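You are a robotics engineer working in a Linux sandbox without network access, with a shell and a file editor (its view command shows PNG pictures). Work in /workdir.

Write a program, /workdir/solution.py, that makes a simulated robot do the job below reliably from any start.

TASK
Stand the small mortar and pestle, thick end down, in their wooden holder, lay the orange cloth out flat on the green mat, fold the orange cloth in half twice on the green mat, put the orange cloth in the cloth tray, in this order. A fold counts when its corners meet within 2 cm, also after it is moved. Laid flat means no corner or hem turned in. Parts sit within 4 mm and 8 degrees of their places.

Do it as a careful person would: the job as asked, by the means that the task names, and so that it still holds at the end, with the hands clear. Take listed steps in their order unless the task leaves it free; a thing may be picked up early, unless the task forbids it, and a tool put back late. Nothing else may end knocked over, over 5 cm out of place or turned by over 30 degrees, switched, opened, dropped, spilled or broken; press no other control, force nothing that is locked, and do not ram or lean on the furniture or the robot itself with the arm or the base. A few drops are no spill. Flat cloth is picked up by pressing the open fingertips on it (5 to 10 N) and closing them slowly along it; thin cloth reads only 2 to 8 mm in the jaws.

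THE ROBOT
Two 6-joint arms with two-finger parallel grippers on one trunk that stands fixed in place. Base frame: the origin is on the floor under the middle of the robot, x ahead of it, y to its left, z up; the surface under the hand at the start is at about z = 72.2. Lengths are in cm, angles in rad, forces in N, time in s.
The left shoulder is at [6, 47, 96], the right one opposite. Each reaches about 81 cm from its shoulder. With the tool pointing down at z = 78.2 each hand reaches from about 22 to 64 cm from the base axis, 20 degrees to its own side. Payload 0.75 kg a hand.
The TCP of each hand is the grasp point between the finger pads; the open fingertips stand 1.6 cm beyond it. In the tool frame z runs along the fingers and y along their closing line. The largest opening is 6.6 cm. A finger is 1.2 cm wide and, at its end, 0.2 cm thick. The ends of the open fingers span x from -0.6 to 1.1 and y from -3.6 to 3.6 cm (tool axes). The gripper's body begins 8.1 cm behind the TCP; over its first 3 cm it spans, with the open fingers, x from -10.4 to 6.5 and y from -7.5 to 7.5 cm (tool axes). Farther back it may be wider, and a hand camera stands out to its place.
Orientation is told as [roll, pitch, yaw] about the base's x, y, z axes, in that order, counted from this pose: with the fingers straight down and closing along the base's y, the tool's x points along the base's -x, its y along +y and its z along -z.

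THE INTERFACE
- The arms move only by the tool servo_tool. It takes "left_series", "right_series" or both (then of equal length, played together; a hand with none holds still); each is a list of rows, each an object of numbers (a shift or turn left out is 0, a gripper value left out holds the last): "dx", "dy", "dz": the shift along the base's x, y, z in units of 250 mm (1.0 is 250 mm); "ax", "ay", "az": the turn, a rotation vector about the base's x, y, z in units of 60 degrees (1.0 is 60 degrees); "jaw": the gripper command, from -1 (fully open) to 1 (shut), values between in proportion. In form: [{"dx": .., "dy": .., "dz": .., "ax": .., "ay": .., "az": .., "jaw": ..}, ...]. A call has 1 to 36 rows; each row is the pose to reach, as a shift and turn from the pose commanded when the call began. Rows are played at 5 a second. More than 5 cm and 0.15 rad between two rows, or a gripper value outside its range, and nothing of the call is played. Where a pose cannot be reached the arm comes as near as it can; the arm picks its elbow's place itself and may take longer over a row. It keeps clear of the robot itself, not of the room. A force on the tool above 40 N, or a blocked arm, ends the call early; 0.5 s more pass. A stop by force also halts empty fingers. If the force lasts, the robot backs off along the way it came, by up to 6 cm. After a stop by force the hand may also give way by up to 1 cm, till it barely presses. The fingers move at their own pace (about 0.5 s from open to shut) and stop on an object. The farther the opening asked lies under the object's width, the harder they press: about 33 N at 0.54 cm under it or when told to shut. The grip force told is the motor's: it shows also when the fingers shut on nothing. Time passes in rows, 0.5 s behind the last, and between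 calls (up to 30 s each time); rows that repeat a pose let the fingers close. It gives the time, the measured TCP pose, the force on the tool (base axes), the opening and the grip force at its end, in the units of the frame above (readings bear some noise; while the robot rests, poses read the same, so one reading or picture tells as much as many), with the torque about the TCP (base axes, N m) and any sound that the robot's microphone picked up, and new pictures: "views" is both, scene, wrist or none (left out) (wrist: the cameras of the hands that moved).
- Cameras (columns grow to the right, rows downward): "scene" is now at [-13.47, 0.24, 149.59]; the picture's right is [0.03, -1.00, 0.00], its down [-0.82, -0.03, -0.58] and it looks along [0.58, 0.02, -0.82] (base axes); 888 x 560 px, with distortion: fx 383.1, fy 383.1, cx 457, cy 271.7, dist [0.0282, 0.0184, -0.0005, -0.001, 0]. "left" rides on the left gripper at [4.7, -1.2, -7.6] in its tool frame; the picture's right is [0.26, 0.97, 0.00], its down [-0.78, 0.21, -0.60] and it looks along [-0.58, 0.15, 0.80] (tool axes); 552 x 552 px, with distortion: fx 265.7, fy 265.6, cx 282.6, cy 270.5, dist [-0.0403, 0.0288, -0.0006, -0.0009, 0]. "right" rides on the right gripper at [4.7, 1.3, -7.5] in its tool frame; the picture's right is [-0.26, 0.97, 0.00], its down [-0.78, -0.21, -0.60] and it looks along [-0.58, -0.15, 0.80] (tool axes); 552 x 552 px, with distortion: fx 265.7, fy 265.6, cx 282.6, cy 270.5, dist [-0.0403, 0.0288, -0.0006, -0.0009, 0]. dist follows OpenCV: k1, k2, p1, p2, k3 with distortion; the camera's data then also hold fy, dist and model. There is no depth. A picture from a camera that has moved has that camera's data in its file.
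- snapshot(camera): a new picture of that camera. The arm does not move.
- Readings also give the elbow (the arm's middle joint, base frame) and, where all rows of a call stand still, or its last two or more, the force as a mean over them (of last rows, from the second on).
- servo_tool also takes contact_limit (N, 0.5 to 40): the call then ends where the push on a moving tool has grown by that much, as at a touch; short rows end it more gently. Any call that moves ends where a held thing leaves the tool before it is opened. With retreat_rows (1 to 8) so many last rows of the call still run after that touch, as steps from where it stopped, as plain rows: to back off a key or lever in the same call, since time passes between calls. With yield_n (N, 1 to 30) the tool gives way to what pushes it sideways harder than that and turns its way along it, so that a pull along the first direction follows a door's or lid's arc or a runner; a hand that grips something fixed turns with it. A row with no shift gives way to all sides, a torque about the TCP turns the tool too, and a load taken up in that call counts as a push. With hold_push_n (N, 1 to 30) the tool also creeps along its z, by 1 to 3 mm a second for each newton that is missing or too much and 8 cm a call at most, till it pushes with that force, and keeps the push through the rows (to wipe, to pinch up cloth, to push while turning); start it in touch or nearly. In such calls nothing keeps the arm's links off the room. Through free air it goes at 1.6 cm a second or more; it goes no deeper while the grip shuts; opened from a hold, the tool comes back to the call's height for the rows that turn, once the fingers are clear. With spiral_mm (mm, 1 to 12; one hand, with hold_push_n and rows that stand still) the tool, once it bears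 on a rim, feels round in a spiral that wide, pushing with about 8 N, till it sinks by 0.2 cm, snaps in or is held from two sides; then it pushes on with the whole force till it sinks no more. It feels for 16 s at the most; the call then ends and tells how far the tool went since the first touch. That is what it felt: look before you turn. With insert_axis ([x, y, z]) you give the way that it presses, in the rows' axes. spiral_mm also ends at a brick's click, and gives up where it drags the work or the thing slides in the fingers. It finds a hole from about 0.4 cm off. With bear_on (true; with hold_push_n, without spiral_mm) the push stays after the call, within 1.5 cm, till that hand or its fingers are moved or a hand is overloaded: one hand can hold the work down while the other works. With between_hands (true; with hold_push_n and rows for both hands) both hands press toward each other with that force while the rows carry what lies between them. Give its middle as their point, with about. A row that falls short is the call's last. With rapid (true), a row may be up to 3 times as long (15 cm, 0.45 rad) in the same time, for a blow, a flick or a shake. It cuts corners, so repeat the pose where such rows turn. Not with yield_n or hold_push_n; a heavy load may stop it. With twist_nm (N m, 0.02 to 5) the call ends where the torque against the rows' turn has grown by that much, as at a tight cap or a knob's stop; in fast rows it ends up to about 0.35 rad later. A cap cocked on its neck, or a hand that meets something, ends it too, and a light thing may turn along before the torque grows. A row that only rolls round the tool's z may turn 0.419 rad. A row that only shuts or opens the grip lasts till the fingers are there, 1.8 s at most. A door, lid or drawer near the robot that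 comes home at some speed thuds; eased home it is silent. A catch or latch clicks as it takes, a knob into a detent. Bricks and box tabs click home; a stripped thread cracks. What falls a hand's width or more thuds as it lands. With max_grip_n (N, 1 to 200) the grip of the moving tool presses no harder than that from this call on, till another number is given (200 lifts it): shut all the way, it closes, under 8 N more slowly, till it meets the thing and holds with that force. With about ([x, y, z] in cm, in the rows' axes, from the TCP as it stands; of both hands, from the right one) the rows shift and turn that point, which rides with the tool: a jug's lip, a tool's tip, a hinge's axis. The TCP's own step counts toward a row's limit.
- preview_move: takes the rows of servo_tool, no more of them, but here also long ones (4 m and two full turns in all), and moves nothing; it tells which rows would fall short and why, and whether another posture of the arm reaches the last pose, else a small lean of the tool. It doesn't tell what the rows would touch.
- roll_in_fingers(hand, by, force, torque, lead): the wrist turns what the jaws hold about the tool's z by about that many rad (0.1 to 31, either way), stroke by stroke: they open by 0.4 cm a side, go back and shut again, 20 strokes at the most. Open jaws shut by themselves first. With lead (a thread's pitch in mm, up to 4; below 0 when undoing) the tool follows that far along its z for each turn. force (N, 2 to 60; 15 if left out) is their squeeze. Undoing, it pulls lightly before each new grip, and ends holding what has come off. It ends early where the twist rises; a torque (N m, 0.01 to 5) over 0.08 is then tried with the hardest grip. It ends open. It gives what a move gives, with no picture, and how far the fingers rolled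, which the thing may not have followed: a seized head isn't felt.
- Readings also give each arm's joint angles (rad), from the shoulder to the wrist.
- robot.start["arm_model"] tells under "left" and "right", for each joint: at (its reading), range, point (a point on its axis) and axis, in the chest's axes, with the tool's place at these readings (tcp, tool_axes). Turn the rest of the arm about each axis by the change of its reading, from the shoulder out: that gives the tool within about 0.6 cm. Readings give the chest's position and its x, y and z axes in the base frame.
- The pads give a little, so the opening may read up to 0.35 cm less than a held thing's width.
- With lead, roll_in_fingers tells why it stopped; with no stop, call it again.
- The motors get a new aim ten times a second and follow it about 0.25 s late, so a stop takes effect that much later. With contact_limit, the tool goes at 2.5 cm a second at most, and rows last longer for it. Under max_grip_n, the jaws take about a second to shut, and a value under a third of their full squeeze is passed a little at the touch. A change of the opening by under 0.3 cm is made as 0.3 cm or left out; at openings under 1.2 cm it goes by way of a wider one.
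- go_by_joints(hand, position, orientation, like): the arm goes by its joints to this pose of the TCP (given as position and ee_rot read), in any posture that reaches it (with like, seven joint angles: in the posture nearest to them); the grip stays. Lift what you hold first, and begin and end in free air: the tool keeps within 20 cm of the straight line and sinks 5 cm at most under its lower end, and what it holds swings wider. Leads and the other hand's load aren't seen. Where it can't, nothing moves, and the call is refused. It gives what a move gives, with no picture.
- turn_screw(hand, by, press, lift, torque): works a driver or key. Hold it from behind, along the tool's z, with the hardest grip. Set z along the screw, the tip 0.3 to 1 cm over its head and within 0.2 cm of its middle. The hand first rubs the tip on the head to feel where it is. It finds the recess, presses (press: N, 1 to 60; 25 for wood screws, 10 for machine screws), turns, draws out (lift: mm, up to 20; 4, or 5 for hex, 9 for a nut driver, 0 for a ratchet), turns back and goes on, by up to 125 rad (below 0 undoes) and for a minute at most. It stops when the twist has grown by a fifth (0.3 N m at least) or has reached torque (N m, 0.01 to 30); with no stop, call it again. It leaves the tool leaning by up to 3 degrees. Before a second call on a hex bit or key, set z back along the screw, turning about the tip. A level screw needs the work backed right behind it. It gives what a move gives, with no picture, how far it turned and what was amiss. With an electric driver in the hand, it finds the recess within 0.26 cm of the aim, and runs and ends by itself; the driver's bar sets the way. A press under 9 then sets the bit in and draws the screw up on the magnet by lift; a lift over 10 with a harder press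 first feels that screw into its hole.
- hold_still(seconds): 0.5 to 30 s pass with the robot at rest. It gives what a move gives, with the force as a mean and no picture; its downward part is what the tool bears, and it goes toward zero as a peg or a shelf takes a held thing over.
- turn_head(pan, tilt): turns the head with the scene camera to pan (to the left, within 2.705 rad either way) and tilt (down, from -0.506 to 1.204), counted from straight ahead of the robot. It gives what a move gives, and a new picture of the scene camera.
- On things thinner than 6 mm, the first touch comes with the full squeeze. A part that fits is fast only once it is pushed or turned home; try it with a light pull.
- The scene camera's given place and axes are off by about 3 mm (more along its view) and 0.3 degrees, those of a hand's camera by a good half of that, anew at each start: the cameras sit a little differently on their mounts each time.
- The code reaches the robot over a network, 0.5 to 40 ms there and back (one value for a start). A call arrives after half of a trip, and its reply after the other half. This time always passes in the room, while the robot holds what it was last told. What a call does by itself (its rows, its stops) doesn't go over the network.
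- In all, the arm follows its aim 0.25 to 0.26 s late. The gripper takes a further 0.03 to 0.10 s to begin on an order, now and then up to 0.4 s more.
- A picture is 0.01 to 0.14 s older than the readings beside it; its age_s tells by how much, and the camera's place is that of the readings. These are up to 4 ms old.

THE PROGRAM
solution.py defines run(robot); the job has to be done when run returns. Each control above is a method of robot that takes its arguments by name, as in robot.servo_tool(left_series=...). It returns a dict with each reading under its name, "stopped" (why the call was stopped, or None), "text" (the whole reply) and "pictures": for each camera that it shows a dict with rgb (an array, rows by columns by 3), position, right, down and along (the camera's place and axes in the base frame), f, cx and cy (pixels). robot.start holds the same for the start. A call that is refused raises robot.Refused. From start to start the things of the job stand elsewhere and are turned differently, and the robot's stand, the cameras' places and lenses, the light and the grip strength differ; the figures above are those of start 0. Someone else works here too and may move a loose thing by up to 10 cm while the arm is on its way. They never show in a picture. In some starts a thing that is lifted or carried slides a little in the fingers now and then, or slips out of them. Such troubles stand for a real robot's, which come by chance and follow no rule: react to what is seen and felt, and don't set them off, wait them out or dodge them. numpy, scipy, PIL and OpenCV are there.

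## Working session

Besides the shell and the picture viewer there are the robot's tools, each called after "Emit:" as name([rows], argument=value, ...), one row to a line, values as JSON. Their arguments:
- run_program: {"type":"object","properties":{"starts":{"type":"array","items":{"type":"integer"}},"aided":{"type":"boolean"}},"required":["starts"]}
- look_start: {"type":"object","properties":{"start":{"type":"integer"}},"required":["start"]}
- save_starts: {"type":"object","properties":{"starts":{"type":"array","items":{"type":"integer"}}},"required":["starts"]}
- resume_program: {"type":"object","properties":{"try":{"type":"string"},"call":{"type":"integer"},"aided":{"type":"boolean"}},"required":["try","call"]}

Start 0 reads:
time_s: 0.0
left_position: [32.32, 42.75, 99.53]
left_ee_rot: [0.005, 0.014, 0.0]
left_contact_force: [-0.1, 0.1, -0.1]
left_ft_torque: [-0.03, -0.04, 0.03]
left_grip_width: 6.61
left_grip_force: 0.1
left_joint angles: [0.162, -0.269, 0.0, 2.075, -0.002, 1.351, 0.161]
left_elbow: [3.8, 47.39, 126.49]
right_position: [28.69, 0.01, 93.2]
right_ee_rot: [-0.015, 0.007, 0.003]
right_contact_force: [-0.2, -0.2, 0.2]
right_ft_torque: [-0.05, -0.01, 0.01]
right_grip_width: 6.61
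right_grip_force: 0.0
right_joint angles: [1.121, 0.642, 0.0, 1.037, 0.0, 1.478, 1.117]
right_elbow: [15.89, -26.49, 116.5]
chest position: [-0.02, -0.0, 96.01]
chest axes: [[1.0, 0.0, 0.0], [0.0, 1.0, 0.0], [0.0, 0.0, 1.0]]
head pan, tilt: [0.033, 0.956]
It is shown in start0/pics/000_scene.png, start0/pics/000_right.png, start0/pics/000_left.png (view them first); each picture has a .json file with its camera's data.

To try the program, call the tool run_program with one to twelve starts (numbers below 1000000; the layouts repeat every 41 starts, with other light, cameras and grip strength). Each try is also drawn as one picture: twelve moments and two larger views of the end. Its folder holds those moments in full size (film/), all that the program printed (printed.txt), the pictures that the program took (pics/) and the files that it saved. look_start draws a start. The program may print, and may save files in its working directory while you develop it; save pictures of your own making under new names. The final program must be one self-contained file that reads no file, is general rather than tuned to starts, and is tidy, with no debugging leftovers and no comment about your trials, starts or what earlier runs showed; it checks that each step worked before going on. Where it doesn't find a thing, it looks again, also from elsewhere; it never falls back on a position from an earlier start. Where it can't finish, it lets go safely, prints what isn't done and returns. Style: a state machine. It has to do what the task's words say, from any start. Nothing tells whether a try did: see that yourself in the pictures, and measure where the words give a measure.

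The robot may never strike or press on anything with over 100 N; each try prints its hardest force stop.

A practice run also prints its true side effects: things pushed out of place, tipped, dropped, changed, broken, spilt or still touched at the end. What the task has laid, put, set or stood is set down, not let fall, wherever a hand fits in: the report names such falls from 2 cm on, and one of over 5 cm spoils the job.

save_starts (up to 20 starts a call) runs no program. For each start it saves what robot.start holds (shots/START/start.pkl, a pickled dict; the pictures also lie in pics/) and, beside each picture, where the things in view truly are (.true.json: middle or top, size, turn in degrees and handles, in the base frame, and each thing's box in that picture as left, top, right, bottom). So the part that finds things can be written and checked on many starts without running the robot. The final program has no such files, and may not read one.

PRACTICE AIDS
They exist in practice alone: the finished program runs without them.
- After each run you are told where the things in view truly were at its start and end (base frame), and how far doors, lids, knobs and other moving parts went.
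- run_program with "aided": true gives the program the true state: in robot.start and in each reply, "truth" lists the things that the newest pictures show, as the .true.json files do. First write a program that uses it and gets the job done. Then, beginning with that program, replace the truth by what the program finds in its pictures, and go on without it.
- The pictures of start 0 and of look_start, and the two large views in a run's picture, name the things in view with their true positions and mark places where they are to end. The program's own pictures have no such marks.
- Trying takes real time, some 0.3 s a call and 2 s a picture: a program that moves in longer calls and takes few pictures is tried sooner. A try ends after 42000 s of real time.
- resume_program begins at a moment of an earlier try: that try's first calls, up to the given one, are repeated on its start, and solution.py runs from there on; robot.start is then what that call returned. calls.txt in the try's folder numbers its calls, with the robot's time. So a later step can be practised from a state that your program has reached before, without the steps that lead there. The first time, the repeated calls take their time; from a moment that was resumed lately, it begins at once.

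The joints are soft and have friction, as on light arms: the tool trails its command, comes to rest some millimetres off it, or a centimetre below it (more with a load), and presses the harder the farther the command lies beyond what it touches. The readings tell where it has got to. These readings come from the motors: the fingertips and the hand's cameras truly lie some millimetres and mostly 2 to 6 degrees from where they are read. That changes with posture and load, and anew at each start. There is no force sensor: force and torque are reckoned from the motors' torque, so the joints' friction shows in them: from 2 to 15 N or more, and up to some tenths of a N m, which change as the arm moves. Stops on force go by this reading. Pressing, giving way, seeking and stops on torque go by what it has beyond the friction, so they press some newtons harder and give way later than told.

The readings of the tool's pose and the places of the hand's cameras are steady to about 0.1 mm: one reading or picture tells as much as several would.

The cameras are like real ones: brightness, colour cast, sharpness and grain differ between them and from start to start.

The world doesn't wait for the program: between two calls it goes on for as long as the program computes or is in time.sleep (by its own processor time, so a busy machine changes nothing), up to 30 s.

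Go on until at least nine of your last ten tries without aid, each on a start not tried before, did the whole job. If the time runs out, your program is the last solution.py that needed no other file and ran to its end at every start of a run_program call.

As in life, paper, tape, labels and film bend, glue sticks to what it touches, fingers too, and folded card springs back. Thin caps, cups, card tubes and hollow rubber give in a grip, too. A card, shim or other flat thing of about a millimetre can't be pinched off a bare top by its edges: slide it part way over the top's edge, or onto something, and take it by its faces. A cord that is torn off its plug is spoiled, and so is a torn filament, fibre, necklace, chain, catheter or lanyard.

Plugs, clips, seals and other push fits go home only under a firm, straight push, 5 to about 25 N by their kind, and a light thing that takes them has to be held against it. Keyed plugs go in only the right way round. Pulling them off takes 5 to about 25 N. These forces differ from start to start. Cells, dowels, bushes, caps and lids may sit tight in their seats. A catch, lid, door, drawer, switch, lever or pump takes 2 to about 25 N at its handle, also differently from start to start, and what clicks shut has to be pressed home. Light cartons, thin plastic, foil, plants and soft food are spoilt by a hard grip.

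```bash
cd /workdir && ls -laR . | head -50 && cat start0/pics/*.json && nproc && free -g && python3 -V && pip list 2>/dev/null | head -80
```

```text
.:
total 16
drwxr-xr-x  4 agent agent 4096 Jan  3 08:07 .
drwxr-xr-x 22 root  root  4096 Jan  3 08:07 ..
drwxr-xr-x  2 agent agent 4096 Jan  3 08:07 pics
drwxr-xr-x  3 agent agent 4096 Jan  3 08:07 start0

./pics:
total 8
drwxr-xr-x 2 agent agent 4096 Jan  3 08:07 .
drwxr-xr-x 4 agent agent 4096 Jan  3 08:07 ..

./start0:
total 12
drwxr-xr-x 3 agent agent 4096 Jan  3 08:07 .
drwxr-xr-x 4 agent agent 4096 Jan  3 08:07 ..
drwxr-xr-x 2 agent agent 4096 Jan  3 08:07 pics

./start0/pics:
total 1456
drwxr-xr-x 2 agent agent   4096 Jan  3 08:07 .
drwxr-xr-x 3 agent agent   4096 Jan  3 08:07 ..
-rw-r--r-- 1 agent agent    275 Jan  1  1970 000_left.json
-rw-r--r-- 1 agent agent 358664 Jan  1  1970 000_left.png
-rw-r--r-- 1 agent agent    276 Jan  1  1970 000_right.json
-rw-r--r-- 1 agent agent 382070 Jan  1  1970 000_right.png
-rw-r--r-- 1 agent agent    272 Jan  1  1970 000_scene.json
-rw-r--r-- 1 agent agent 722814 Jan  1  1970 000_scene.png
{"position": [27.77, 41.57, 107.08], "right": [-0.2548, 0.9669, 0.0081], "down": [0.783, 0.2014, 0.5884], "along": [0.5673, 0.1563, -0.8085], "f": 265.7, "cx": 282.6, "cy": 270.5, "fy": 265.6, "dist": [-0.0403, 0.0288, -0.0006, -0.0009, 0], "model": "radial", "age_s": 0.036}{"position": [24.03, 1.44, 100.81], "right": [0.2532, 0.9672, -0.0157], "down": [0.7794, -0.1944, 0.5956], "along": [0.573, -0.1631, -0.8032], "f": 265.7, "cx": 282.6, "cy": 270.5, "fy": 265.6, "dist": [-0.0403, 0.0288, -0.0006, -0.0009, 0], "model": "radial", "age_s": 0.042}{"position": [-13.47, 0.24, 149.59], "right": [0.0328, -0.9995, 0.0], "down": [-0.8163, -0.0268, -0.577], "along": [0.5767, 0.0189, -0.8168], "f": 383.1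, "cx": 457.0, "cy": 271.7, "fy": 383.1, "dist": [0.0282, 0.0184, -0.0005, -0.001, 0], "model": "radial", "age_s": 0.04}2
               total        used        free      shared  buff/cache   available
Mem:               3           0           3           0           0           3
Swap:              0           0           0
Python 3.13.15
```

View /workdir/start0/pics/000_scene.png

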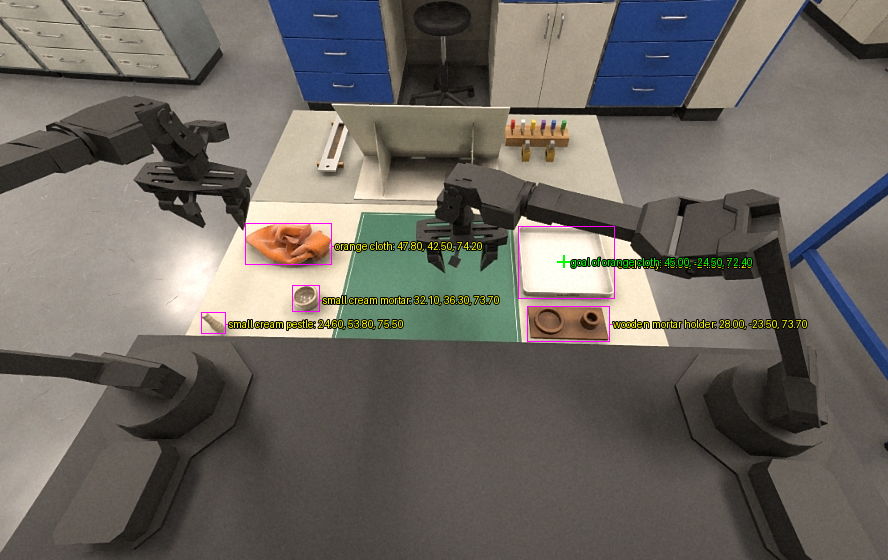

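View /workdir/start0/pics/000_right.png

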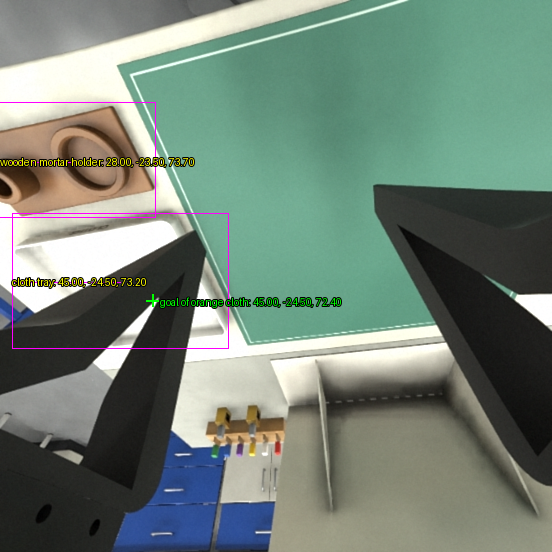

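View /workdir/start0/pics/000_left.png

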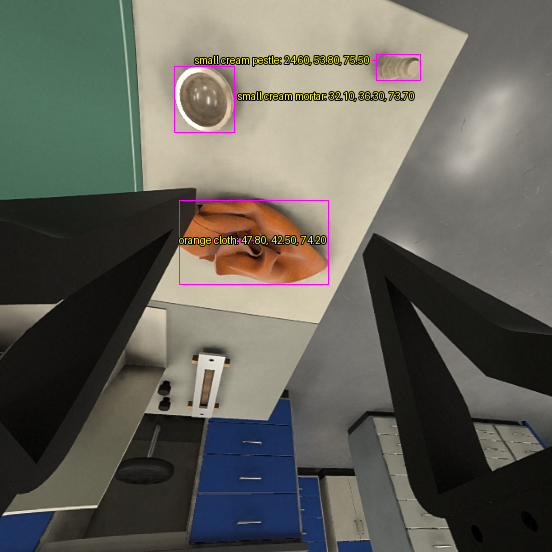

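Emit:
save_starts(starts=[0,1,2,3,4,5,6,7,8,9,10,11,12,13,14,15,16,17,18,19])

```text
shots/0: start.pkl, pics/000_scene.true.json, pics/000_right.true.json, pics/000_left.true.json
shots/1: start.pkl, pics/000_scene.true.json, pics/000_right.true.json, pics/000_left.true.json
shots/2: start.pkl, pics/000_scene.true.json, pics/000_right.true.json, pics/000_left.true.json
shots/3: start.pkl, pics/000_scene.true.json, pics/000_right.true.json, pics/000_left.true.json
shots/4: start.pkl, pics/000_scene.true.json, pics/000_right.true.json, pics/000_left.true.json
shots/5: start.pkl, pics/000_scene.true.json, pics/000_right.true.json, pics/000_left.true.json
shots/6: start.pkl, pics/000_scene.true.json, pics/000_right.true.json, pics/000_left.true.json
shots/7: start.pkl, pics/000_scene.true.json, pics/000_right.true.json, pics/000_left.true.json
shots/8: start.pkl, pics/000_scene.true.json, pics/000_right.true.json, pics/000_left.true.json
shots/9: start.pkl, pics/000_scene.true.json, pics/000_right.true.json, pics/000_left.true.json
shots/10: start.pkl, pics/000_scene.true.json, pics/000_right.true.json, pics/000_left.true.json
shots/11: start.pkl, pics/000_scene.true.json, pics/000_right.true.json, pics/000_left.true.json
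shots/12: start.pkl, pics/000_scene.true.json, pics/000_right.true.json, pics/000_left.true.json
shots/13: start.pkl, pics/000_scene.true.json, pics/000_right.true.json, pics/000_left.true.json
shots/14: start.pkl, pics/000_scene.true.json, pics/000_right.true.json, pics/000_left.true.json
shots/15: start.pkl, pics/000_scene.true.json, pics/000_right.true.json, pics/000_left.true.json
shots/16: start.pkl, pics/000_scene.true.json, pics/000_right.true.json, pics/000_left.true.json
shots/17: start.pkl, pics/000_scene.true.json, pics/000_right.true.json, pics/000_left.true.json
shots/18: start.pkl, pics/000_scene.true.json, pics/000_right.true.json, pics/000_left.true.json
shots/19: start.pkl, pics/000_scene.true.json, pics/000_right.true.json, pics/000_left.true.json
```

```bash
cd /workdir && ls -R shots | head -40 && cat shots/0/pics/*scene*.true.json; python3 -c "
import numpy, scipy, cv2, PIL; print(numpy.__version__, scipy.__version__, cv2.__version__, PIL.__version__)"; python3 -c "help('modules')" 2>/dev/null | head -100; which gcc g++ cc clang
```

```text
shots:
0
1
10
11
12
13
14
15
16
17
18
19
2
3
4
5
6
7
8
9

shots/0:
pics
start.pkl

shots/0/pics:
000_left.json
000_left.png
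000_left.true.json
000_right.json
000_right.png
000_right.true.json
000_scene.json
000_scene.png
000_scene.true.json

shots/1:
pics
start.pkl
{"time_s": 0.0, "things": [{"name": "small cream mortar", "centre": [32.1, 36.3, 73.7], "size": [5.6, 5.6, 3.4], "yaw": 0.0, "tilt": 0, "foot_top_z": [72.0, 75.4], "box": [292, 285, 319, 311]}, {"name": "small cream pestle", "centre": [24.6, 53.8, 75.5], "size": [2.0, 2.0, 7.0], "yaw": 50.0, "tilt": 0, "foot_top_z": [72.0, 79.0], "box": [201, 312, 225, 333]}, {"name": "orange cloth", "centre": [47.8, 42.5, 74.2], "corners": [[49.3, 56.4, 72.1], [43.7, 35.2, 75.7], [47.3, 33.1, 76.9], [54.5, 52.3, 73.3]], "top_z": 79.6, "own_corners": [[53.9, 39.0, 72.4], [45.2, 35.8, 72.1], [47.1, 39.7, 79.6], [51.4, 54.2, 72.1]], "lies_open": 0.23, "box": [245, 223, 331, 264]}, {"name": "green mat", "top": [41.5, 8.0, 72.2], "size": [42.0, 40.0], "yaw": -90.0}, {"name": "cloth tray", "top": [45.0, -24.5, 72.4], "size": [20.2, 19.7], "yaw": -90.0}, {"name": "wooden mortar holder", "centre": [28.0, -23.5, 73.7], "size": [17.0, 8.0, 3.4], "yaw": -90.0, "tilt": 0, "foot_top_z": [72.0, 75.4], "box": [527, 306, 609, 341]}, {"name": "cloth tray", "centre": [45.0, -24.5, 73.2], "size": [21.0, 20.5, 2.5], "yaw": -90.0, "tilt": 0, "foot_top_z": [72.0, 74.5], "box": [518, 226, 614, 298]}]}2.3.5 1.16.1 4.12.0 12.3.0

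Please wait a moment while I gather a list of all available modules...

OpenGL              _stat               fcntl               readline
PIL                 _statistics         filecmp             reprlib
__future__          _string             fileinput           resource
__hello__           _strptime           fnmatch             rlcompleter
__phello__          _struct             fractions           robot_link
_abc                _suggestions        fsspec              runpy
_aix_support        _symtable           ftplib              sched
_android_support    _sysconfig          functools           scipy
_apple_support      _sysconfigdata__linux_x86_64-linux-gnu gc                  secrets
_ast                _testbuffer         genericpath         select
_asyncio            _testcapi           getopt              selectors
_bisect             _testclinic         getpass             shelve
_blake2             _testclinic_limited gettext             shlex
_bz2                _testexternalinspection glfw                shutil
_codecs             _testimportmultiple glob                signal
_codecs_cn          _testinternalcapi   graphlib            site
_codecs_hk          _testlimitedcapi    grp                 smtplib
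_codecs_iso2022     _testmultiphase     gzip                socket
_codecs_jp          _testsinglephase    hashlib             socketserver
_codecs_kr          _thread             heapq               sqlite3
_codecs_tw          _threading_local    hmac                sre_compile
_collections        _tokenize           html                sre_constants
_collections_abc    _tracemalloc        http                sre_parse
_colorize           _typing             idlelib             ssl
_compat_pickle      _uuid               imaplib             stat
_compression        _warnings           importlib           statistics
_contextvars        _weakref            importlib_resources string
_csv                _weakrefset         inspect             stringprep
_ctypes             _xxtestfuzz         io                  struct
_ctypes_test        _zoneinfo           ipaddress           subprocess
_curses             abc                 itertools           symtable
_curses_panel       absl                json                sys
_datetime           antigravity         keyword             sysconfig
_dbm                argparse            linecache           syslog
_decimal            array               locale              tabnanny
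_elementtree        ast                 logging             tarfile
_functools          asyncio             lzma                tempfile
_gdbm               atexit              mailbox             termios
_hashlib            base64              marshal             test
_heapq              bdb                 math                textwrap
_imp                binascii            mimetypes           this
_interpchannels     bisect              mmap                threading
_interpqueues       builtins            modulefinder        time
_interpreters       bz2                 mujoco              timeit
_io                 cProfile            multiprocessing     tkinter
_ios_support        calendar            netrc               token
_json               cmath               ntpath              tokenize
_locale             cmd                 nturl2path          tomllib
_lsprof             code                numbers             trace
_lzma               codecs              numpy               traceback
_markupbase         codeop              opcode              tracemalloc
_md5                collections         operator            tty
_multibytecodec     colorsys            optparse            turtle
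_multiprocessing    compileall          os                  turtledemo
_opcode             concurrent          pathlib             types
_opcode_metadata    configparser        pdb                 typing
_operator           contextlib          pickle              typing_extensions
_osx_support        contextvars         pickletools         unicodedata
_pickle             copy                pkgutil             unittest
_posixshmem         copyreg             platform            urllib
_posixsubprocess    csv                 plistlib            uuid
_py_abc             ctypes              poplib              venv
_pydatetime         curses              posix               warnings
_pydecimal          cv2                 posixpath           wave
_pyio               dataclasses         pprint              weakref
_pylong             datetime            profile             webbrowser
_pyrepl             dbm                 pstats              wsgiref
_queue              decimal             pty                 xml
_random             difflib             pwd                 xmlrpc
_sha1               dis                 py_compile          xxlimited
_sha2               doctest             pyclbr              xxlimited_35
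_sha3               email               pydoc               xxsubtype
_signal             encodings           pydoc_data          zipapp
_sitebuiltins       ensurepip           pyexpat             zipfile
_socket             enum                queue               zipimport
_sqlite3            errno               quopri              zipp
_sre                etils               random              zlib
_ssl                faulthandler        re                  zoneinfo

Enter any module name to get more help.  Or, type "modules spam" to search
for modules whose name or summary contain the string "spam".
which: no gcc in (/usr/local/sbin:/usr/local/bin:/usr/sbin:/usr/bin:/sbin:/bin)
which: no g++ in (/usr/local/sbin:/usr/local/bin:/usr/sbin:/usr/bin:/sbin:/bin)
which: no cc in (/usr/local/sbin:/usr/local/bin:/usr/sbin:/usr/bin:/sbin:/bin)
which: no clang in (/usr/local/sbin:/usr/local/bin:/usr/sbin:/usr/bin:/sbin:/bin)
```

```bash
cd /workdir && python3 -c "
import json,pickle
for s in range(20):
    t=json.load(open(f'shots/{s}/pics/000_scene.true.json'))
    d=pickle.load(open(f'shots/{s}/start.pkl','rb'))
    print('==',s,d['left_position'],d['right_position'],d['head pan, tilt'] if 'head pan, tilt' in d else '', d['pictures']['scene']['position'],d['pictures']['scene']['f'])
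    for th in t['things']:
        print('  ',{k:v for k,v in th.items() if k not in('box','corners')})
print({k:v for k,v in d.items() if k!='pictures'})
print({k:v for k,v in d['pictures']['scene'].items() if k!='rgb'})
"
python3 -c "
from PIL import Image
for b in range(2):
    W=Image.new('RGB',(3*600,4*300))
    for i in range(10):
        im=Image.open(f'/workdir/shots/{b*10+i}/pics/000_scene.png').crop((140,90,740,390))
        W.paste(im,((i%3)*600,(i//3)*300))
    W.save(f'/tmp/m{b}.png')
"
```

```text
== 0 [32.32, 42.75, 99.53] [28.69, 0.01, 93.2] [0.033, 0.956] [-13.47   0.24 149.59] 383.1
   {'name': 'small cream mortar', 'centre': [32.1, 36.3, 73.7], 'size': [5.6, 5.6, 3.4], 'yaw': 0.0, 'tilt': 0, 'foot_top_z': [72.0, 75.4]}
   {'name': 'small cream pestle', 'centre': [24.6, 53.8, 75.5], 'size': [2.0, 2.0, 7.0], 'yaw': 50.0, 'tilt': 0, 'foot_top_z': [72.0, 79.0]}
   {'name': 'orange cloth', 'centre': [47.8, 42.5, 74.2], 'top_z': 79.6, 'own_corners': [[53.9, 39.0, 72.4], [45.2, 35.8, 72.1], [47.1, 39.7, 79.6], [51.4, 54.2, 72.1]], 'lies_open': 0.23}
   {'name': 'green mat', 'top': [41.5, 8.0, 72.2], 'size': [42.0, 40.0], 'yaw': -90.0}
   {'name': 'cloth tray', 'top': [45.0, -24.5, 72.4], 'size': [20.2, 19.7], 'yaw': -90.0}
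   {'name': 'wooden mortar holder', 'centre': [28.0, -23.5, 73.7], 'size': [17.0, 8.0, 3.4], 'yaw': -90.0, 'tilt': 0, 'foot_top_z': [72.0, 75.4]}
   {'name': 'cloth tray', 'centre': [45.0, -24.5, 73.2], 'size': [21.0, 20.5, 2.5], 'yaw': -90.0, 'tilt': 0, 'foot_top_z': [72.0, 74.5]}
== 1 [31.53, 41.99, 104.75] [28.42, 4.54, 93.12] [0.126, 1.058] [-14.16   0.83 148.88] 463.1
   {'name': 'small cream mortar', 'centre': [27.0, 35.4, 73.7], 'size': [5.6, 5.6, 3.4], 'yaw': -101.0, 'tilt': 0, 'foot_top_z': [72.0, 75.4]}
   {'name': 'small cream pestle', 'centre': [26.9, 50.8, 75.5], 'size': [2.0, 2.0, 7.0], 'yaw': -38.0, 'tilt': 0, 'foot_top_z': [72.0, 79.0]}
   {'name': 'orange cloth', 'centre': [40.0, 44.3, 74.1], 'top_z': 78.3, 'own_corners': [[47.2, 44.2, 72.1], [41.4, 35.3, 72.1], [36.5, 46.5, 77.0], [36.4, 57.1, 72.3]], 'lies_open': 0.2}
   {'name': 'green mat', 'top': [36.5, 8.0, 72.2], 'size': [42.0, 40.0], 'yaw': -90.0}
   {'name': 'cloth tray', 'top': [40.0, -24.5, 72.4], 'size': [20.2, 19.7], 'yaw': -90.0}
   {'name': 'wooden mortar holder', 'centre': [23.0, -23.5, 73.7], 'size': [17.0, 8.0, 3.4], 'yaw': -90.0, 'tilt': 0, 'foot_top_z': [72.0, 75.4]}
   {'name': 'cloth tray', 'centre': [40.0, -24.5, 73.2], 'size': [21.0, 20.5, 2.5], 'yaw': -90.0, 'tilt': 0, 'foot_top_z': [72.0, 74.5]}
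== 2 [39.31, 23.19, 100.85] [27.42, -8.92, 105.32] [0.014, 0.885] [-1.2960e+01  1.1000e-01  1.4998e+02] 335.3
   {'name': 'small cream mortar', 'centre': [27.3, 23.6, 73.7], 'size': [5.6, 5.6, 3.4], 'yaw': -104.0, 'tilt': 0, 'foot_top_z': [72.0, 75.4]}
   {'name': 'small cream pestle', 'centre': [28.9, 34.0, 75.5], 'size': [2.0, 2.0, 7.0], 'yaw': -71.0, 'tilt': 0, 'foot_top_z': [72.0, 79.0]}
   {'name': 'orange cloth', 'centre': [34.4, 29.0, 74.3], 'top_z': 79.2, 'own_corners': [[40.5, 27.0, 72.3], [33.2, 20.1, 72.1], [30.8, 25.4, 75.9], [38.0, 41.0, 72.2]], 'lies_open': 0.2}
   {'name': 'green mat', 'top': [36.5, -7.0, 72.2], 'size': [42.0, 40.0], 'yaw': -90.0}
   {'name': 'cloth tray', 'top': [40.0, -39.5, 72.4], 'size': [20.2, 19.7], 'yaw': -90.0}
   {'name': 'wooden mortar holder', 'centre': [23.0, -38.5, 73.7], 'size': [17.0, 8.0, 3.4], 'yaw': -90.0, 'tilt': 0, 'foot_top_z': [72.0, 75.4]}
== 3 [38.54, 38.05, 98.18] [28.75, 1.27, 97.96] [-0.035, 0.946] [-13.42  -0.26 149.67] 344.0
   {'name': 'small cream mortar', 'centre': [28.4, 29.6, 73.7], 'size': [5.6, 5.6, 3.4], 'yaw': -89.0, 'tilt': 0, 'foot_top_z': [72.0, 75.4]}
   {'name': 'small cream pestle', 'centre': [23.9, 39.4, 75.5], 'size': [2.0, 2.0, 7.0], 'yaw': 176.0, 'tilt': 0, 'foot_top_z': [72.0, 79.0]}
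   {'name': 'orange cloth', 'centre': [39.2, 35.7, 73.8], 'top_z': 78.1, 'own_corners': [[44.5, 31.4, 72.1], [35.0, 28.9, 72.1], [39.9, 28.5, 78.1], [44.3, 47.7, 72.1]], 'lies_open': 0.26}
   {'name': 'green mat', 'top': [36.5, 3.0, 72.2], 'size': [42.0, 40.0], 'yaw': -90.0}
   {'name': 'cloth tray', 'top': [40.0, -29.5, 72.4], 'size': [20.2, 19.7], 'yaw': -90.0}
   {'name': 'wooden mortar holder', 'centre': [23.0, -28.5, 73.7], 'size': [17.0, 8.0, 3.4], 'yaw': -90.0, 'tilt': 0, 'foot_top_z': [72.0, 75.4]}
   {'name': 'cloth tray', 'centre': [40.0, -29.5, 73.2], 'size': [21.0, 20.5, 2.5], 'yaw': -90.0, 'tilt': 0, 'foot_top_z': [72.0, 74.5]}
== 4 [47.13, 27.86, 96.07] [39.47, -13.14, 95.84] [-0.134, 0.977] [-13.65  -0.95 149.44] 445.1
   {'name': 'small cream mortar', 'centre': [26.1, 21.5, 73.7], 'size': [5.6, 5.6, 3.4], 'yaw': -74.0, 'tilt': 0, 'foot_top_z': [72.0, 75.4]}
   {'name': 'small cream pestle', 'centre': [25.9, 34.0, 75.5], 'size': [2.0, 2.0, 7.0], 'yaw': -40.0, 'tilt': 0, 'foot_top_z': [72.0, 79.0]}
   {'name': 'orange cloth', 'centre': [39.8, 30.0, 74.7], 'top_z': 78.9, 'own_corners': [[46.4, 27.0, 72.1], [39.9, 20.6, 72.2], [38.6, 25.5, 78.8], [38.2, 43.9, 72.1]], 'lies_open': 0.18}
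   {'name': 'green mat', 'top': [36.5, -7.0, 72.2], 'size': [42.0, 40.0], 'yaw': -90.0}
   {'name': 'cloth tray', 'top': [40.0, -39.5, 72.4], 'size': [20.2, 19.7], 'yaw': -90.0}
   {'name': 'cloth tray', 'centre': [40.0, -39.5, 73.2], 'size': [21.0, 20.5, 2.5], 'yaw': -90.0, 'tilt': 0, 'foot_top_z': [72.0, 74.5]}
   {'name': 'leaflet', 'centre': [71.1, -4.0, 85.3], 'size': [42.0, 19.3, 26.5], 'yaw': 90.0, 'tilt': 0, 'foot_top_z': [72.0, 98.5]}
   {'name': 'wooden mortar holder', 'centre': [23.0, -38.5, 73.7], 'size': [17.0, 8.0, 3.4], 'yaw': -90.0, 'tilt': 0, 'foot_top_z': [72.0, 75.4]}
   {'name': 'slotted cover', 'centre': [86.0, 26.5, 73.7], 'size': [29.0, 5.4, 0.6], 'yaw': 180.0, 'tilt': 0, 'foot_top_z': [73.4, 74.0]}
== 5 [36.04, 20.95, 98.39] [28.11, -6.38, 106.08] [-0.105, 1.114] [-14.52  -0.65 148.53] 468.0
   {'name': 'small cream mortar', 'centre': [25.4, 21.0, 73.7], 'size': [5.6, 5.6, 3.4], 'yaw': -96.0, 'tilt': 0, 'foot_top_z': [72.0, 75.4]}
   {'name': 'small cream pestle', 'centre': [25.1, 28.3, 75.5], 'size': [2.0, 2.0, 7.0], 'yaw': -97.0, 'tilt': 0, 'foot_top_z': [72.0, 79.0]}
   {'name': 'orange cloth', 'centre': [40.5, 25.7, 73.9], 'top_z': 77.6, 'own_corners': [[45.3, 21.0, 72.3], [36.0, 20.7, 72.1], [41.4, 18.0, 77.3], [47.0, 36.7, 72.1]], 'lies_open': 0.27}
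   {'name': 'green mat', 'top': [36.5, -7.0, 72.2], 'size': [42.0, 40.0], 'yaw': -90.0}
   {'name': 'cloth tray', 'top': [40.0, -39.5, 72.4], 'size': [20.2, 19.7], 'yaw': -90.0}
== 6 [39.5, 44.99, 102.69] [28.39, 4.78, 93.14] [0.332, 1.014] [-14.19   2.24 149.19] 456.3
   {'name': 'small cream mortar', 'centre': [33.3, 34.3, 73.7], 'size': [5.6, 5.6, 3.4], 'yaw': -107.0, 'tilt': 0, 'foot_top_z': [72.0, 75.4]}
   {'name': 'small cream pestle', 'centre': [25.7, 46.7, 75.5], 'size': [2.0, 2.0, 7.0], 'yaw': 114.0, 'tilt': 0, 'foot_top_z': [72.0, 79.0]}
   {'name': 'orange cloth', 'centre': [46.1, 40.1, 74.2], 'top_z': 77.6, 'own_corners': [[52.3, 38.0, 72.2], [44.3, 33.7, 72.1], [43.5, 42.2, 75.4], [45.5, 54.4, 72.1]], 'lies_open': 0.21}
   {'name': 'green mat', 'top': [41.5, 8.0, 72.2], 'size': [42.0, 40.0], 'yaw': -90.0}
   {'name': 'cloth tray', 'top': [45.0, -24.5, 72.4], 'size': [20.2, 19.7], 'yaw': -90.0}
   {'name': 'wooden mortar holder', 'centre': [28.0, -23.5, 73.7], 'size': [17.0, 8.0, 3.4], 'yaw': -90.0, 'tilt': 0, 'foot_top_z': [72.0, 75.4]}
   {'name': 'cloth tray', 'centre': [45.0, -24.5, 73.2], 'size': [21.0, 20.5, 2.5], 'yaw': -90.0, 'tilt': 0, 'foot_top_z': [72.0, 74.5]}
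== 7 [39.2, 43.88, 104.85] [28.71, 0.49, 93.25] [0.021, 0.995] [-13.7    0.15 149.31] 423.0
   {'name': 'small cream mortar', 'centre': [26.0, 38.3, 73.7], 'size': [5.6, 5.6, 3.4], 'yaw': -70.0, 'tilt': 0, 'foot_top_z': [72.0, 75.4]}
   {'name': 'small cream pestle', 'centre': [26.4, 50.8, 75.5], 'size': [2.0, 2.0, 7.0], 'yaw': -6.0, 'tilt': 0, 'foot_top_z': [72.0, 79.0]}
   {'name': 'orange cloth', 'centre': [48.7, 43.8, 74.2], 'top_z': 78.2, 'own_corners': [[54.7, 39.8, 72.1], [46.8, 34.9, 72.1], [44.1, 41.0, 77.0], [53.9, 55.8, 72.1]], 'lies_open': 0.22}
   {'name': 'green mat', 'top': [41.5, 8.0, 72.2], 'size': [42.0, 40.0], 'yaw': -90.0}
   {'name': 'cloth tray', 'top': [45.0, -24.5, 72.4], 'size': [20.2, 19.7], 'yaw': -90.0}
   {'name': 'wooden mortar holder', 'centre': [28.0, -23.5, 73.7], 'size': [17.0, 8.0, 3.4], 'yaw': -90.0, 'tilt': 0, 'foot_top_z': [72.0, 75.4]}
   {'name': 'cloth tray', 'centre': [45.0, -24.5, 73.2], 'size': [21.0, 20.5, 2.5], 'yaw': -90.0, 'tilt': 0, 'foot_top_z': [72.0, 74.5]}
== 8 [33.31, 36.13, 98.1] [28.3, 5.12, 93.13] [0.127, 0.859] [-12.99   0.99 150.32] 468.6
   {'name': 'small cream mortar', 'centre': [32.5, 35.2, 73.7], 'size': [5.6, 5.6, 3.4], 'yaw': -96.0, 'tilt': 0, 'foot_top_z': [72.0, 75.4]}
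   {'name': 'small cream pestle', 'centre': [27.6, 46.5, 75.5], 'size': [2.0, 2.0, 7.0], 'yaw': 39.0, 'tilt': 0, 'foot_top_z': [72.0, 79.0]}
   {'name': 'orange cloth', 'centre': [47.3, 43.9, 74.1], 'top_z': 78.5, 'own_corners': [[53.7, 40.7, 72.5], [46.0, 34.6, 72.1], [45.0, 45.0, 78.5], [51.3, 57.1, 72.2]], 'lies_open': 0.22}
   {'name': 'green mat', 'top': [41.5, 8.0, 72.2], 'size': [42.0, 40.0], 'yaw': -90.0}
   {'name': 'cloth tray', 'top': [45.0, -24.5, 72.4], 'size': [20.2, 19.7], 'yaw': -90.0}
   {'name': 'wooden mortar holder', 'centre': [28.0, -23.5, 73.7], 'size': [17.0, 8.0, 3.4], 'yaw': -90.0, 'tilt': 0, 'foot_top_z': [72.0, 75.4]}
   {'name': 'cloth tray', 'centre': [45.0, -24.5, 73.2], 'size': [21.0, 20.5, 2.5], 'yaw': -90.0, 'tilt': 0, 'foot_top_z': [72.0, 74.5]}
== 9 [32.74, 35.35, 98.71] [28.63, 2.81, 93.24] [0.002, 1.119] [-1.452e+01  1.000e-02  1.485e+02] 338.4
   {'name': 'small cream mortar', 'centre': [31.2, 35.5, 73.7], 'size': [5.6, 5.6, 3.4], 'yaw': -95.0, 'tilt': 0, 'foot_top_z': [72.0, 75.4]}
   {'name': 'small cream pestle', 'centre': [24.6, 34.8, 75.5], 'size': [2.0, 2.0, 7.0], 'yaw': -112.0, 'tilt': 0, 'foot_top_z': [72.0, 79.0]}
   {'name': 'orange cloth', 'centre': [47.7, 41.5, 73.9], 'top_z': 78.1, 'own_corners': [[53.8, 38.5, 72.3], [44.0, 34.8, 72.1], [42.8, 40.3, 76.3], [53.7, 51.7, 72.1]], 'lies_open': 0.2}
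   {'name': 'green mat', 'top': [41.5, 8.0, 72.2], 'size': [42.0, 40.0], 'yaw': -90.0}
   {'name': 'cloth tray', 'top': [45.0, -24.5, 72.4], 'size': [20.2, 19.7], 'yaw': -90.0}
   {'name': 'wooden mortar holder', 'centre': [28.0, -23.5, 73.7], 'size': [17.0, 8.0, 3.4], 'yaw': -90.0, 'tilt': 0, 'foot_top_z': [72.0, 75.4]}
   {'name': 'cloth tray', 'centre': [45.0, -24.5, 73.2], 'size': [21.0, 20.5, 2.5], 'yaw': -90.0, 'tilt': 0, 'foot_top_z': [72.0, 74.5]}
== 10 [35.49, 34.89, 103.51] [28.48, 4.27, 96.81] [0.075, 1.031] [-13.96   0.51 149.06] 465.9
   {'name': 'small cream mortar', 'centre': [25.7, 35.1, 73.7], 'size': [5.6, 5.6, 3.4], 'yaw': -73.0, 'tilt': 0, 'foot_top_z': [72.0, 75.4]}
   {'name': 'small cream pestle', 'centre': [45.6, 34.0, 75.5], 'size': [2.0, 2.0, 7.0], 'yaw': -92.0, 'tilt': 0, 'foot_top_z': [72.0, 79.0]}
   {'name': 'orange cloth', 'centre': [40.1, 44.7, 74.1], 'top_z': 79.0, 'own_corners': [[46.8, 42.3, 72.5], [38.5, 37.4, 72.1], [37.8, 44.1, 79.0], [44.4, 56.1, 72.1]], 'lies_open': 0.22}
   {'name': 'green mat', 'top': [41.5, 8.0, 72.2], 'size': [42.0, 40.0], 'yaw': -90.0}
   {'name': 'cloth tray', 'top': [45.0, -24.5, 72.4], 'size': [20.2, 19.7], 'yaw': -90.0}
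   {'name': 'wooden mortar holder', 'centre': [28.0, -23.5, 73.7], 'size': [17.0, 8.0, 3.4], 'yaw': -90.0, 'tilt': 0, 'foot_top_z': [72.0, 75.4]}
   {'name': 'cloth tray', 'centre': [45.0, -24.5, 73.2], 'size': [21.0, 20.5, 2.5], 'yaw': -90.0, 'tilt': 0, 'foot_top_z': [72.0, 74.5]}
== 11 [31.06, 33.1, 101.65] [28.44, 4.34, 93.17] [0.03, 0.906] [-13.18   0.22 149.97] 388.9
   {'name': 'small cream mortar', 'centre': [26.0, 36.5, 73.7], 'size': [5.6, 5.6, 3.4], 'yaw': -98.0, 'tilt': 0, 'foot_top_z': [72.0, 75.4]}
   {'name': 'small cream pestle', 'centre': [34.3, 55.0, 75.5], 'size': [2.0, 2.0, 7.0], 'yaw': -49.0, 'tilt': 0, 'foot_top_z': [72.0, 79.0]}
   {'name': 'orange cloth', 'centre': [47.7, 42.7, 74.0], 'top_z': 79.1, 'own_corners': [[52.3, 38.8, 72.2], [43.6, 35.4, 72.1], [51.7, 35.9, 77.2], [53.9, 51.6, 72.1]], 'lies_open': 0.26}
   {'name': 'green mat', 'top': [41.5, 8.0, 72.2], 'size': [42.0, 40.0], 'yaw': -90.0}
   {'name': 'cloth tray', 'top': [45.0, -24.5, 72.4], 'size': [20.2, 19.7], 'yaw': -90.0}
   {'name': 'wooden mortar holder', 'centre': [28.0, -23.5, 73.7], 'size': [17.0, 8.0, 3.4], 'yaw': -90.0, 'tilt': 0, 'foot_top_z': [72.0, 75.4]}
   {'name': 'cloth tray', 'centre': [45.0, -24.5, 73.2], 'size': [21.0, 20.5, 2.5], 'yaw': -90.0, 'tilt': 0, 'foot_top_z': [72.0, 74.5]}
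== 12 [37.04, 43.6, 96.83] [28.66, 2.68, 93.24] [0.302, 0.908] [-13.53   2.24 149.95] 333.7
   {'name': 'small cream mortar', 'centre': [22.4, 29.6, 73.7], 'size': [5.6, 5.6, 3.4], 'yaw': -96.0, 'tilt': 0, 'foot_top_z': [72.0, 75.4]}
   {'name': 'small cream pestle', 'centre': [24.2, 36.1, 75.5], 'size': [2.0, 2.0, 7.0], 'yaw': -118.0, 'tilt': 0, 'foot_top_z': [72.0, 79.0]}
   {'name': 'orange cloth', 'centre': [38.6, 37.3, 73.8], 'top_z': 77.6, 'own_corners': [[44.8, 34.3, 72.4], [36.8, 30.4, 72.1], [47.1, 38.0, 73.1], [42.5, 49.9, 72.2]], 'lies_open': 0.25}
   {'name': 'green mat', 'top': [36.5, 3.0, 72.2], 'size': [42.0, 40.0], 'yaw': -90.0}
   {'name': 'cloth tray', 'top': [40.0, -29.5, 72.4], 'size': [20.2, 19.7], 'yaw': -90.0}
   {'name': 'wooden mortar holder', 'centre': [23.0, -28.5, 73.7], 'size': [17.0, 8.0, 3.4], 'yaw': -90.0, 'tilt': 0, 'foot_top_z': [72.0, 75.4]}
   {'name': 'cloth tray', 'centre': [40.0, -29.5, 73.2], 'size': [21.0, 20.5, 2.5], 'yaw': -90.0, 'tilt': 0, 'foot_top_z': [72.0, 74.5]}
== 13 [37.26, 44.1, 95.94] [28.48, 3.82, 93.13] [0.145, 1.007] [-13.85   0.99 149.23] 470.1
   {'name': 'small cream mortar', 'centre': [28.1, 38.0, 73.7], 'size': [5.6, 5.6, 3.4], 'yaw': -101.0, 'tilt': 0, 'foot_top_z': [72.0, 75.4]}
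   {'name': 'small cream pestle', 'centre': [28.9, 46.3, 75.5], 'size': [2.0, 2.0, 7.0], 'yaw': 32.0, 'tilt': 0, 'foot_top_z': [72.0, 79.0]}
   {'name': 'orange cloth', 'centre': [46.5, 43.6, 74.1], 'top_z': 78.2, 'own_corners': [[53.2, 41.7, 72.1], [46.2, 34.4, 72.1], [47.3, 39.5, 78.2], [44.9, 57.1, 72.1]], 'lies_open': 0.23}
   {'name': 'green mat', 'top': [41.5, 8.0, 72.2], 'size': [42.0, 40.0], 'yaw': -90.0}
   {'name': 'cloth tray', 'top': [45.0, -24.5, 72.4], 'size': [20.2, 19.7], 'yaw': -90.0}
   {'name': 'wooden mortar holder', 'centre': [28.0, -23.5, 73.7], 'size': [17.0, 8.0, 3.4], 'yaw': -90.0, 'tilt': 0, 'foot_top_z': [72.0, 75.4]}
   {'name': 'cloth tray', 'centre': [45.0, -24.5, 73.2], 'size': [21.0, 20.5, 2.5], 'yaw': -90.0, 'tilt': 0, 'foot_top_z': [72.0, 74.5]}
== 14 [41.95, 27.45, 101.86] [34.58, -6.44, 98.94] [-0.159, 0.916] [-13.33  -1.18 149.88] 447.8
   {'name': 'small cream mortar', 'centre': [25.1, 22.6, 73.7], 'size': [5.6, 5.6, 3.4], 'yaw': -112.0, 'tilt': 0, 'foot_top_z': [72.0, 75.4]}
   {'name': 'small cream pestle', 'centre': [26.8, 36.7, 75.5], 'size': [2.0, 2.0, 7.0], 'yaw': 151.0, 'tilt': 0, 'foot_top_z': [72.0, 79.0]}
   {'name': 'orange cloth', 'centre': [39.9, 27.1, 74.1], 'top_z': 78.2, 'own_corners': [[46.4, 26.9, 72.1], [46.1, 20.7, 72.1], [32.7, 24.3, 72.1], [40.7, 40.9, 72.2]], 'lies_open': 0.23}
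   {'name': 'green mat', 'top': [36.5, -7.0, 72.2], 'size': [42.0, 40.0], 'yaw': -90.0}
   {'name': 'cloth tray', 'top': [40.0, -39.5, 72.4], 'size': [20.2, 19.7], 'yaw': -90.0}
   {'name': 'leaflet', 'centre': [71.1, -4.0, 85.3], 'size': [42.0, 19.3, 26.5], 'yaw': 90.0, 'tilt': 0, 'foot_top_z': [72.0, 98.5]}
   {'name': 'cloth tray', 'centre': [40.0, -39.5, 73.2], 'size': [21.0, 20.5, 2.5], 'yaw': -90.0, 'tilt': 0, 'foot_top_z': [72.0, 74.5]}
   {'name': 'wooden mortar holder', 'centre': [23.0, -38.5, 73.7], 'size': [17.0, 8.0, 3.4], 'yaw': -90.0, 'tilt': 0, 'foot_top_z': [72.0, 75.4]}
== 15 [36.04, 43.97, 102.7] [28.88, -0.52, 106.03] [0.302, 0.812] [-13.05   2.39 150.7 ] 363.9
   {'name': 'small cream mortar', 'centre': [32.1, 30.8, 73.7], 'size': [5.6, 5.6, 3.4], 'yaw': -106.0, 'tilt': 0, 'foot_top_z': [72.0, 75.4]}
   {'name': 'small cream pestle', 'centre': [32.1, 43.8, 75.5], 'size': [2.0, 2.0, 7.0], 'yaw': -51.0, 'tilt': 0, 'foot_top_z': [72.0, 79.0]}
   {'name': 'orange cloth', 'centre': [45.2, 36.4, 74.3], 'top_z': 79.6, 'own_corners': [[51.0, 33.8, 72.1], [41.7, 29.6, 72.1], [41.5, 34.0, 79.6], [49.8, 49.9, 72.1]], 'lies_open': 0.22}
   {'name': 'green mat', 'top': [41.5, 3.0, 72.2], 'size': [42.0, 40.0], 'yaw': -90.0}
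   {'name': 'cloth tray', 'top': [45.0, -29.5, 72.4], 'size': [20.2, 19.7], 'yaw': -90.0}
   {'name': 'wooden mortar holder', 'centre': [28.0, -28.5, 73.7], 'size': [17.0, 8.0, 3.4], 'yaw': -90.0, 'tilt': 0, 'foot_top_z': [72.0, 75.4]}
== 16 [36.51, 31.13, 99.95] [28.83, -0.98, 104.36] [0.202, 1.098] [-14.5    1.27 148.62] 406.2
   {'name': 'small cream mortar', 'centre': [24.8, 31.3, 73.7], 'size': [5.6, 5.6, 3.4], 'yaw': -21.0, 'tilt': 0, 'foot_top_z': [72.0, 75.4]}
   {'name': 'small cream pestle', 'centre': [26.2, 41.0, 75.5], 'size': [2.0, 2.0, 7.0], 'yaw': 66.0, 'tilt': 0, 'foot_top_z': [72.0, 79.0]}
   {'name': 'orange cloth', 'centre': [40.8, 33.9, 74.3], 'top_z': 78.8, 'own_corners': [[47.3, 31.9, 72.1], [40.1, 25.5, 72.1], [39.6, 29.5, 78.6], [41.8, 47.0, 72.2]], 'lies_open': 0.22}
   {'name': 'green mat', 'top': [36.5, -2.0, 72.2], 'size': [42.0, 40.0], 'yaw': -90.0}
   {'name': 'cloth tray', 'top': [40.0, -34.5, 72.4], 'size': [20.2, 19.7], 'yaw': -90.0}
== 17 [29.18, 39.18, 105.73] [28.67, 0.32, 93.27] [0.309, 0.99] [-14.     2.14 149.36] 355.9
   {'name': 'small cream mortar', 'centre': [29.1, 37.8, 73.7], 'size': [5.6, 5.6, 3.4], 'yaw': -100.0, 'tilt': 0, 'foot_top_z': [72.0, 75.4]}
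   {'name': 'small cream pestle', 'centre': [25.2, 54.1, 75.5], 'size': [2.0, 2.0, 7.0], 'yaw': -85.0, 'tilt': 0, 'foot_top_z': [72.0, 79.0]}
   {'name': 'orange cloth', 'centre': [40.6, 41.1, 74.1], 'top_z': 78.6, 'own_corners': [[46.8, 39.7, 73.5], [39.7, 32.9, 72.1], [35.5, 37.2, 75.1], [46.0, 52.9, 72.1]], 'lies_open': 0.2}
   {'name': 'green mat', 'top': [41.5, 8.0, 72.2], 'size': [42.0, 40.0], 'yaw': -90.0}
   {'name': 'cloth tray', 'top': [45.0, -24.5, 72.4], 'size': [20.2, 19.7], 'yaw': -90.0}
   {'name': 'wooden mortar holder', 'centre': [28.0, -23.5, 73.7], 'size': [17.0, 8.0, 3.4], 'yaw': -90.0, 'tilt': 0, 'foot_top_z': [72.0, 75.4]}
   {'name': 'cloth tray', 'centre': [45.0, -24.5, 73.2], 'size': [21.0, 20.5, 2.5], 'yaw': -90.0, 'tilt': 0, 'foot_top_z': [72.0, 74.5]}
== 18 [35.23, 37.43, 105.2] [28.42, 4.56, 93.14] [0.031, 0.798] [-12.63   0.25 150.81] 409.2
   {'name': 'small cream mortar', 'centre': [25.4, 37.5, 73.7], 'size': [5.6, 5.6, 3.4], 'yaw': -101.0, 'tilt': 0, 'foot_top_z': [72.0, 75.4]}
   {'name': 'small cream pestle', 'centre': [34.4, 40.6, 75.5], 'size': [2.0, 2.0, 7.0], 'yaw': -80.0, 'tilt': 0, 'foot_top_z': [72.0, 79.0]}
   {'name': 'orange cloth', 'centre': [45.5, 44.4, 74.1], 'top_z': 80.3, 'own_corners': [[50.1, 38.9, 72.1], [41.6, 37.5, 72.1], [41.4, 41.5, 75.8], [53.2, 55.1, 72.1]], 'lies_open': 0.2}
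   {'name': 'green mat', 'top': [41.5, 8.0, 72.2], 'size': [42.0, 40.0], 'yaw': -90.0}
   {'name': 'cloth tray', 'top': [45.0, -24.5, 72.4], 'size': [20.2, 19.7], 'yaw': -90.0}
   {'name': 'wooden mortar holder', 'centre': [28.0, -23.5, 73.7], 'size': [17.0, 8.0, 3.4], 'yaw': -90.0, 'tilt': 0, 'foot_top_z': [72.0, 75.4]}
   {'name': 'cloth tray', 'centre': [45.0, -24.5, 73.2], 'size': [21.0, 20.5, 2.5], 'yaw': -90.0, 'tilt': 0, 'foot_top_z': [72.0, 74.5]}
== 19 [34.51, 46.25, 102.38] [28.65, 2.22, 93.2] [0.159, 0.806] [-12.76   1.27 150.74] 334.0
   {'name': 'small cream mortar', 'centre': [31.7, 38.6, 73.7], 'size': [5.6, 5.6, 3.4], 'yaw': -101.0, 'tilt': 0, 'foot_top_z': [72.0, 75.4]}
   {'name': 'small cream pestle', 'centre': [24.6, 43.0, 75.5], 'size': [2.0, 2.0, 7.0], 'yaw': 28.0, 'tilt': 0, 'foot_top_z': [72.0, 79.0]}
   {'name': 'orange cloth', 'centre': [49.9, 42.3, 74.0], 'top_z': 77.2, 'own_corners': [[54.8, 37.2, 72.1], [45.3, 35.6, 72.1], [49.2, 44.4, 76.5], [55.6, 54.3, 72.1]], 'lies_open': 0.24}
   {'name': 'green mat', 'top': [41.5, 8.0, 72.2], 'size': [42.0, 40.0], 'yaw': -90.0}
   {'name': 'cloth tray', 'top': [45.0, -24.5, 72.4], 'size': [20.2, 19.7], 'yaw': -90.0}
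   {'name': 'wooden mortar holder', 'centre': [28.0, -23.5, 73.7], 'size': [17.0, 8.0, 3.4], 'yaw': -90.0, 'tilt': 0, 'foot_top_z': [72.0, 75.4]}
   {'name': 'cloth tray', 'centre': [45.0, -24.5, 73.2], 'size': [21.0, 20.5, 2.5], 'yaw': -90.0, 'tilt': 0, 'foot_top_z': [72.0, 74.5]}
{'stopped': None, 'text': 'time_s: 0.0\nleft_position: [34.51, 46.25, 102.38]\nleft_ee_rot: [0.002, 0.014, 0.0]\nleft_contact_force: [0.6, 0.2, -0.4]\nleft_ft_torque: [-0.01, -0.01, 0.0]\nleft_grip_width: 6.6\nleft_grip_force: 0.0\nleft_joint angles: [0.026, -0.225, 0.0, 1.937, -0.002, 1.445, 0.026]\nleft_elbow: [5.08, 46.99, 126.6]\nright_position: [28.65, 2.22, 93.2]\nright_ee_rot: [-0.016, 0.007, 0.005]\nright_contact_force: [0.8, 0.4, -0.1]\nright_ft_torque: [-0.03, 0.03, 0.02]\nright_grip_width: 6.6\nright_grip_force: 0.0\nright_joint angles: [1.14, 0.737, 0.0, 0.869, 0.0, 1.553, 1.134]\nright_elbow: [16.3, -24.7, 114.2]\nchest position: [-0.01, 0.01, 95.98]\nchest axes: [[1.0, 0.0, 0.0], [0.0, 1.0, 0.0], [0.0, 0.0, 1.0]]\nhead pan, tilt: [0.159, 0.806]', 'time_s': 0.0, 'left_position': [34.51, 46.25, 102.38], 'left_ee_rot': [0.002, 0.014, 0.0], 'left_contact_force': [0.6, 0.2, -0.4], 'left_ft_torque': [-0.01, -0.01, 0.0], 'left_grip_width': 6.6, 'left_grip_force': 0.0, 'left_joint angles': [0.026, -0.225, 0.0, 1.937, -0.002, 1.445, 0.026], 'left_elbow': [5.08, 46.99, 126.6], 'right_position': [28.65, 2.22, 93.2], 'right_ee_rot': [-0.016, 0.007, 0.005], 'right_contact_force': [0.8, 0.4, -0.1], 'right_ft_torque': [-0.03, 0.03, 0.02], 'right_grip_width': 6.6, 'right_grip_force': 0.0, 'right_joint angles': [1.14, 0.737, 0.0, 0.869, 0.0, 1.553, 1.134], 'right_elbow': [16.3, -24.7, 114.2], 'chest position': [-0.01, 0.01, 95.98], 'chest axes': [[1.0, 0.0, 0.0], [0.0, 1.0, 0.0], [0.0, 0.0, 1.0]],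 'head pan, tilt': [0.159, 0.806], 'arm_model': {'left': {'at': [0.0267, -0.2248, 0.0, 1.93679, -0.00122, 1.44426, 0.0267], 'range': [[-3.05433, 3.05433], [-1.81514, 1.22173], [0.0, 0.0], [0.03491, 3.10669], [-3.05433, 3.05433], [-1.8326, 2.19911], [-3.05433, 3.05433]], 'point': [[6.0, 47.0, -4.8], [6.0, 47.0, 0.0], [6.0, 47.0, 0.0], [5.12, 47.02, 30.57], [24.91, 46.5, 27.76], [34.81, 46.23, 26.35], [34.66, 46.25, 15.88]], 'axis': [[0.0, 0.0, -1.0], [0.0267, 0.9996, 0.0], [0.0, 0.0, 0.0], [0.0267, 0.9996, 0.0], [-0.9897, 0.0264, 0.1407], [0.0268, 0.9996, 0.0012], [0.0147, -0.0016, 0.9999]], 'slides': [False, False, False, False, False, False, False], 'tcp': [34.52, 46.26, 6.38], 'tool_axes': [[-0.9999, -0.0006, 0.0139], [-0.0006, 1.0, 0.0016], [-0.0139, 0.0016, -0.9999]]}, 'right': {'at': [1.13935, 0.73653, 0.0, 0.86952, 0.00087, 1.55387, 1.13377], 'range': [[-3.05433, 3.05433], [-1.81514, 1.22173], [0.0, 0.0], [0.03491, 3.10669], [-3.05433, 3.05433], [-1.8326, 2.19911], [-3.05433, 3.05433]], 'point': [[6.0, -47.0, -4.81], [6.0, -47.0, 0.0], [6.0, -47.0, 0.0], [16.27, -24.69, 18.22], [24.63, -6.53, 17.52], [28.81, 2.54, 17.17], [28.73, 2.37, 6.7]], 'axis': [[0.0, 0.0, 1.0], [-0.9083, 0.4183, 0.0], [0.0, 0.0, 0.0], [-0.9083, 0.4183, 0.0], [0.418, 0.9078, -0.0352], [-0.9083, 0.4183, 0.0008], [-0.0083, -0.0162, -0.9998]], 'slides': [False, False, False, False, False, False, False], 'tcp': [28.65, 2.22, -2.8], 'tool_axes': [[-1.0, -0.0047, 0.0076], [-0.0048, 0.9999, -0.0162], [-0.0075, -0.0162, -0.9998]]}}}
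{'position': array([-12.76,   1.27, 150.74]), 'right': array([ 0.1581, -0.9874,  0.    ]), 'down': array([-0.7122, -0.114 , -0.6926]), 'along': array([ 0.6839,  0.1095, -0.7213]), 'f': 334.0, 'cx': 457.0, 'cy': 271.7, 'fy': 334.0, 'dist': array([ 0.0282,  0.0184, -0.0005, -0.001 ,  0.    ]), 'model': 'radial', 'age_s': 0.049}
```

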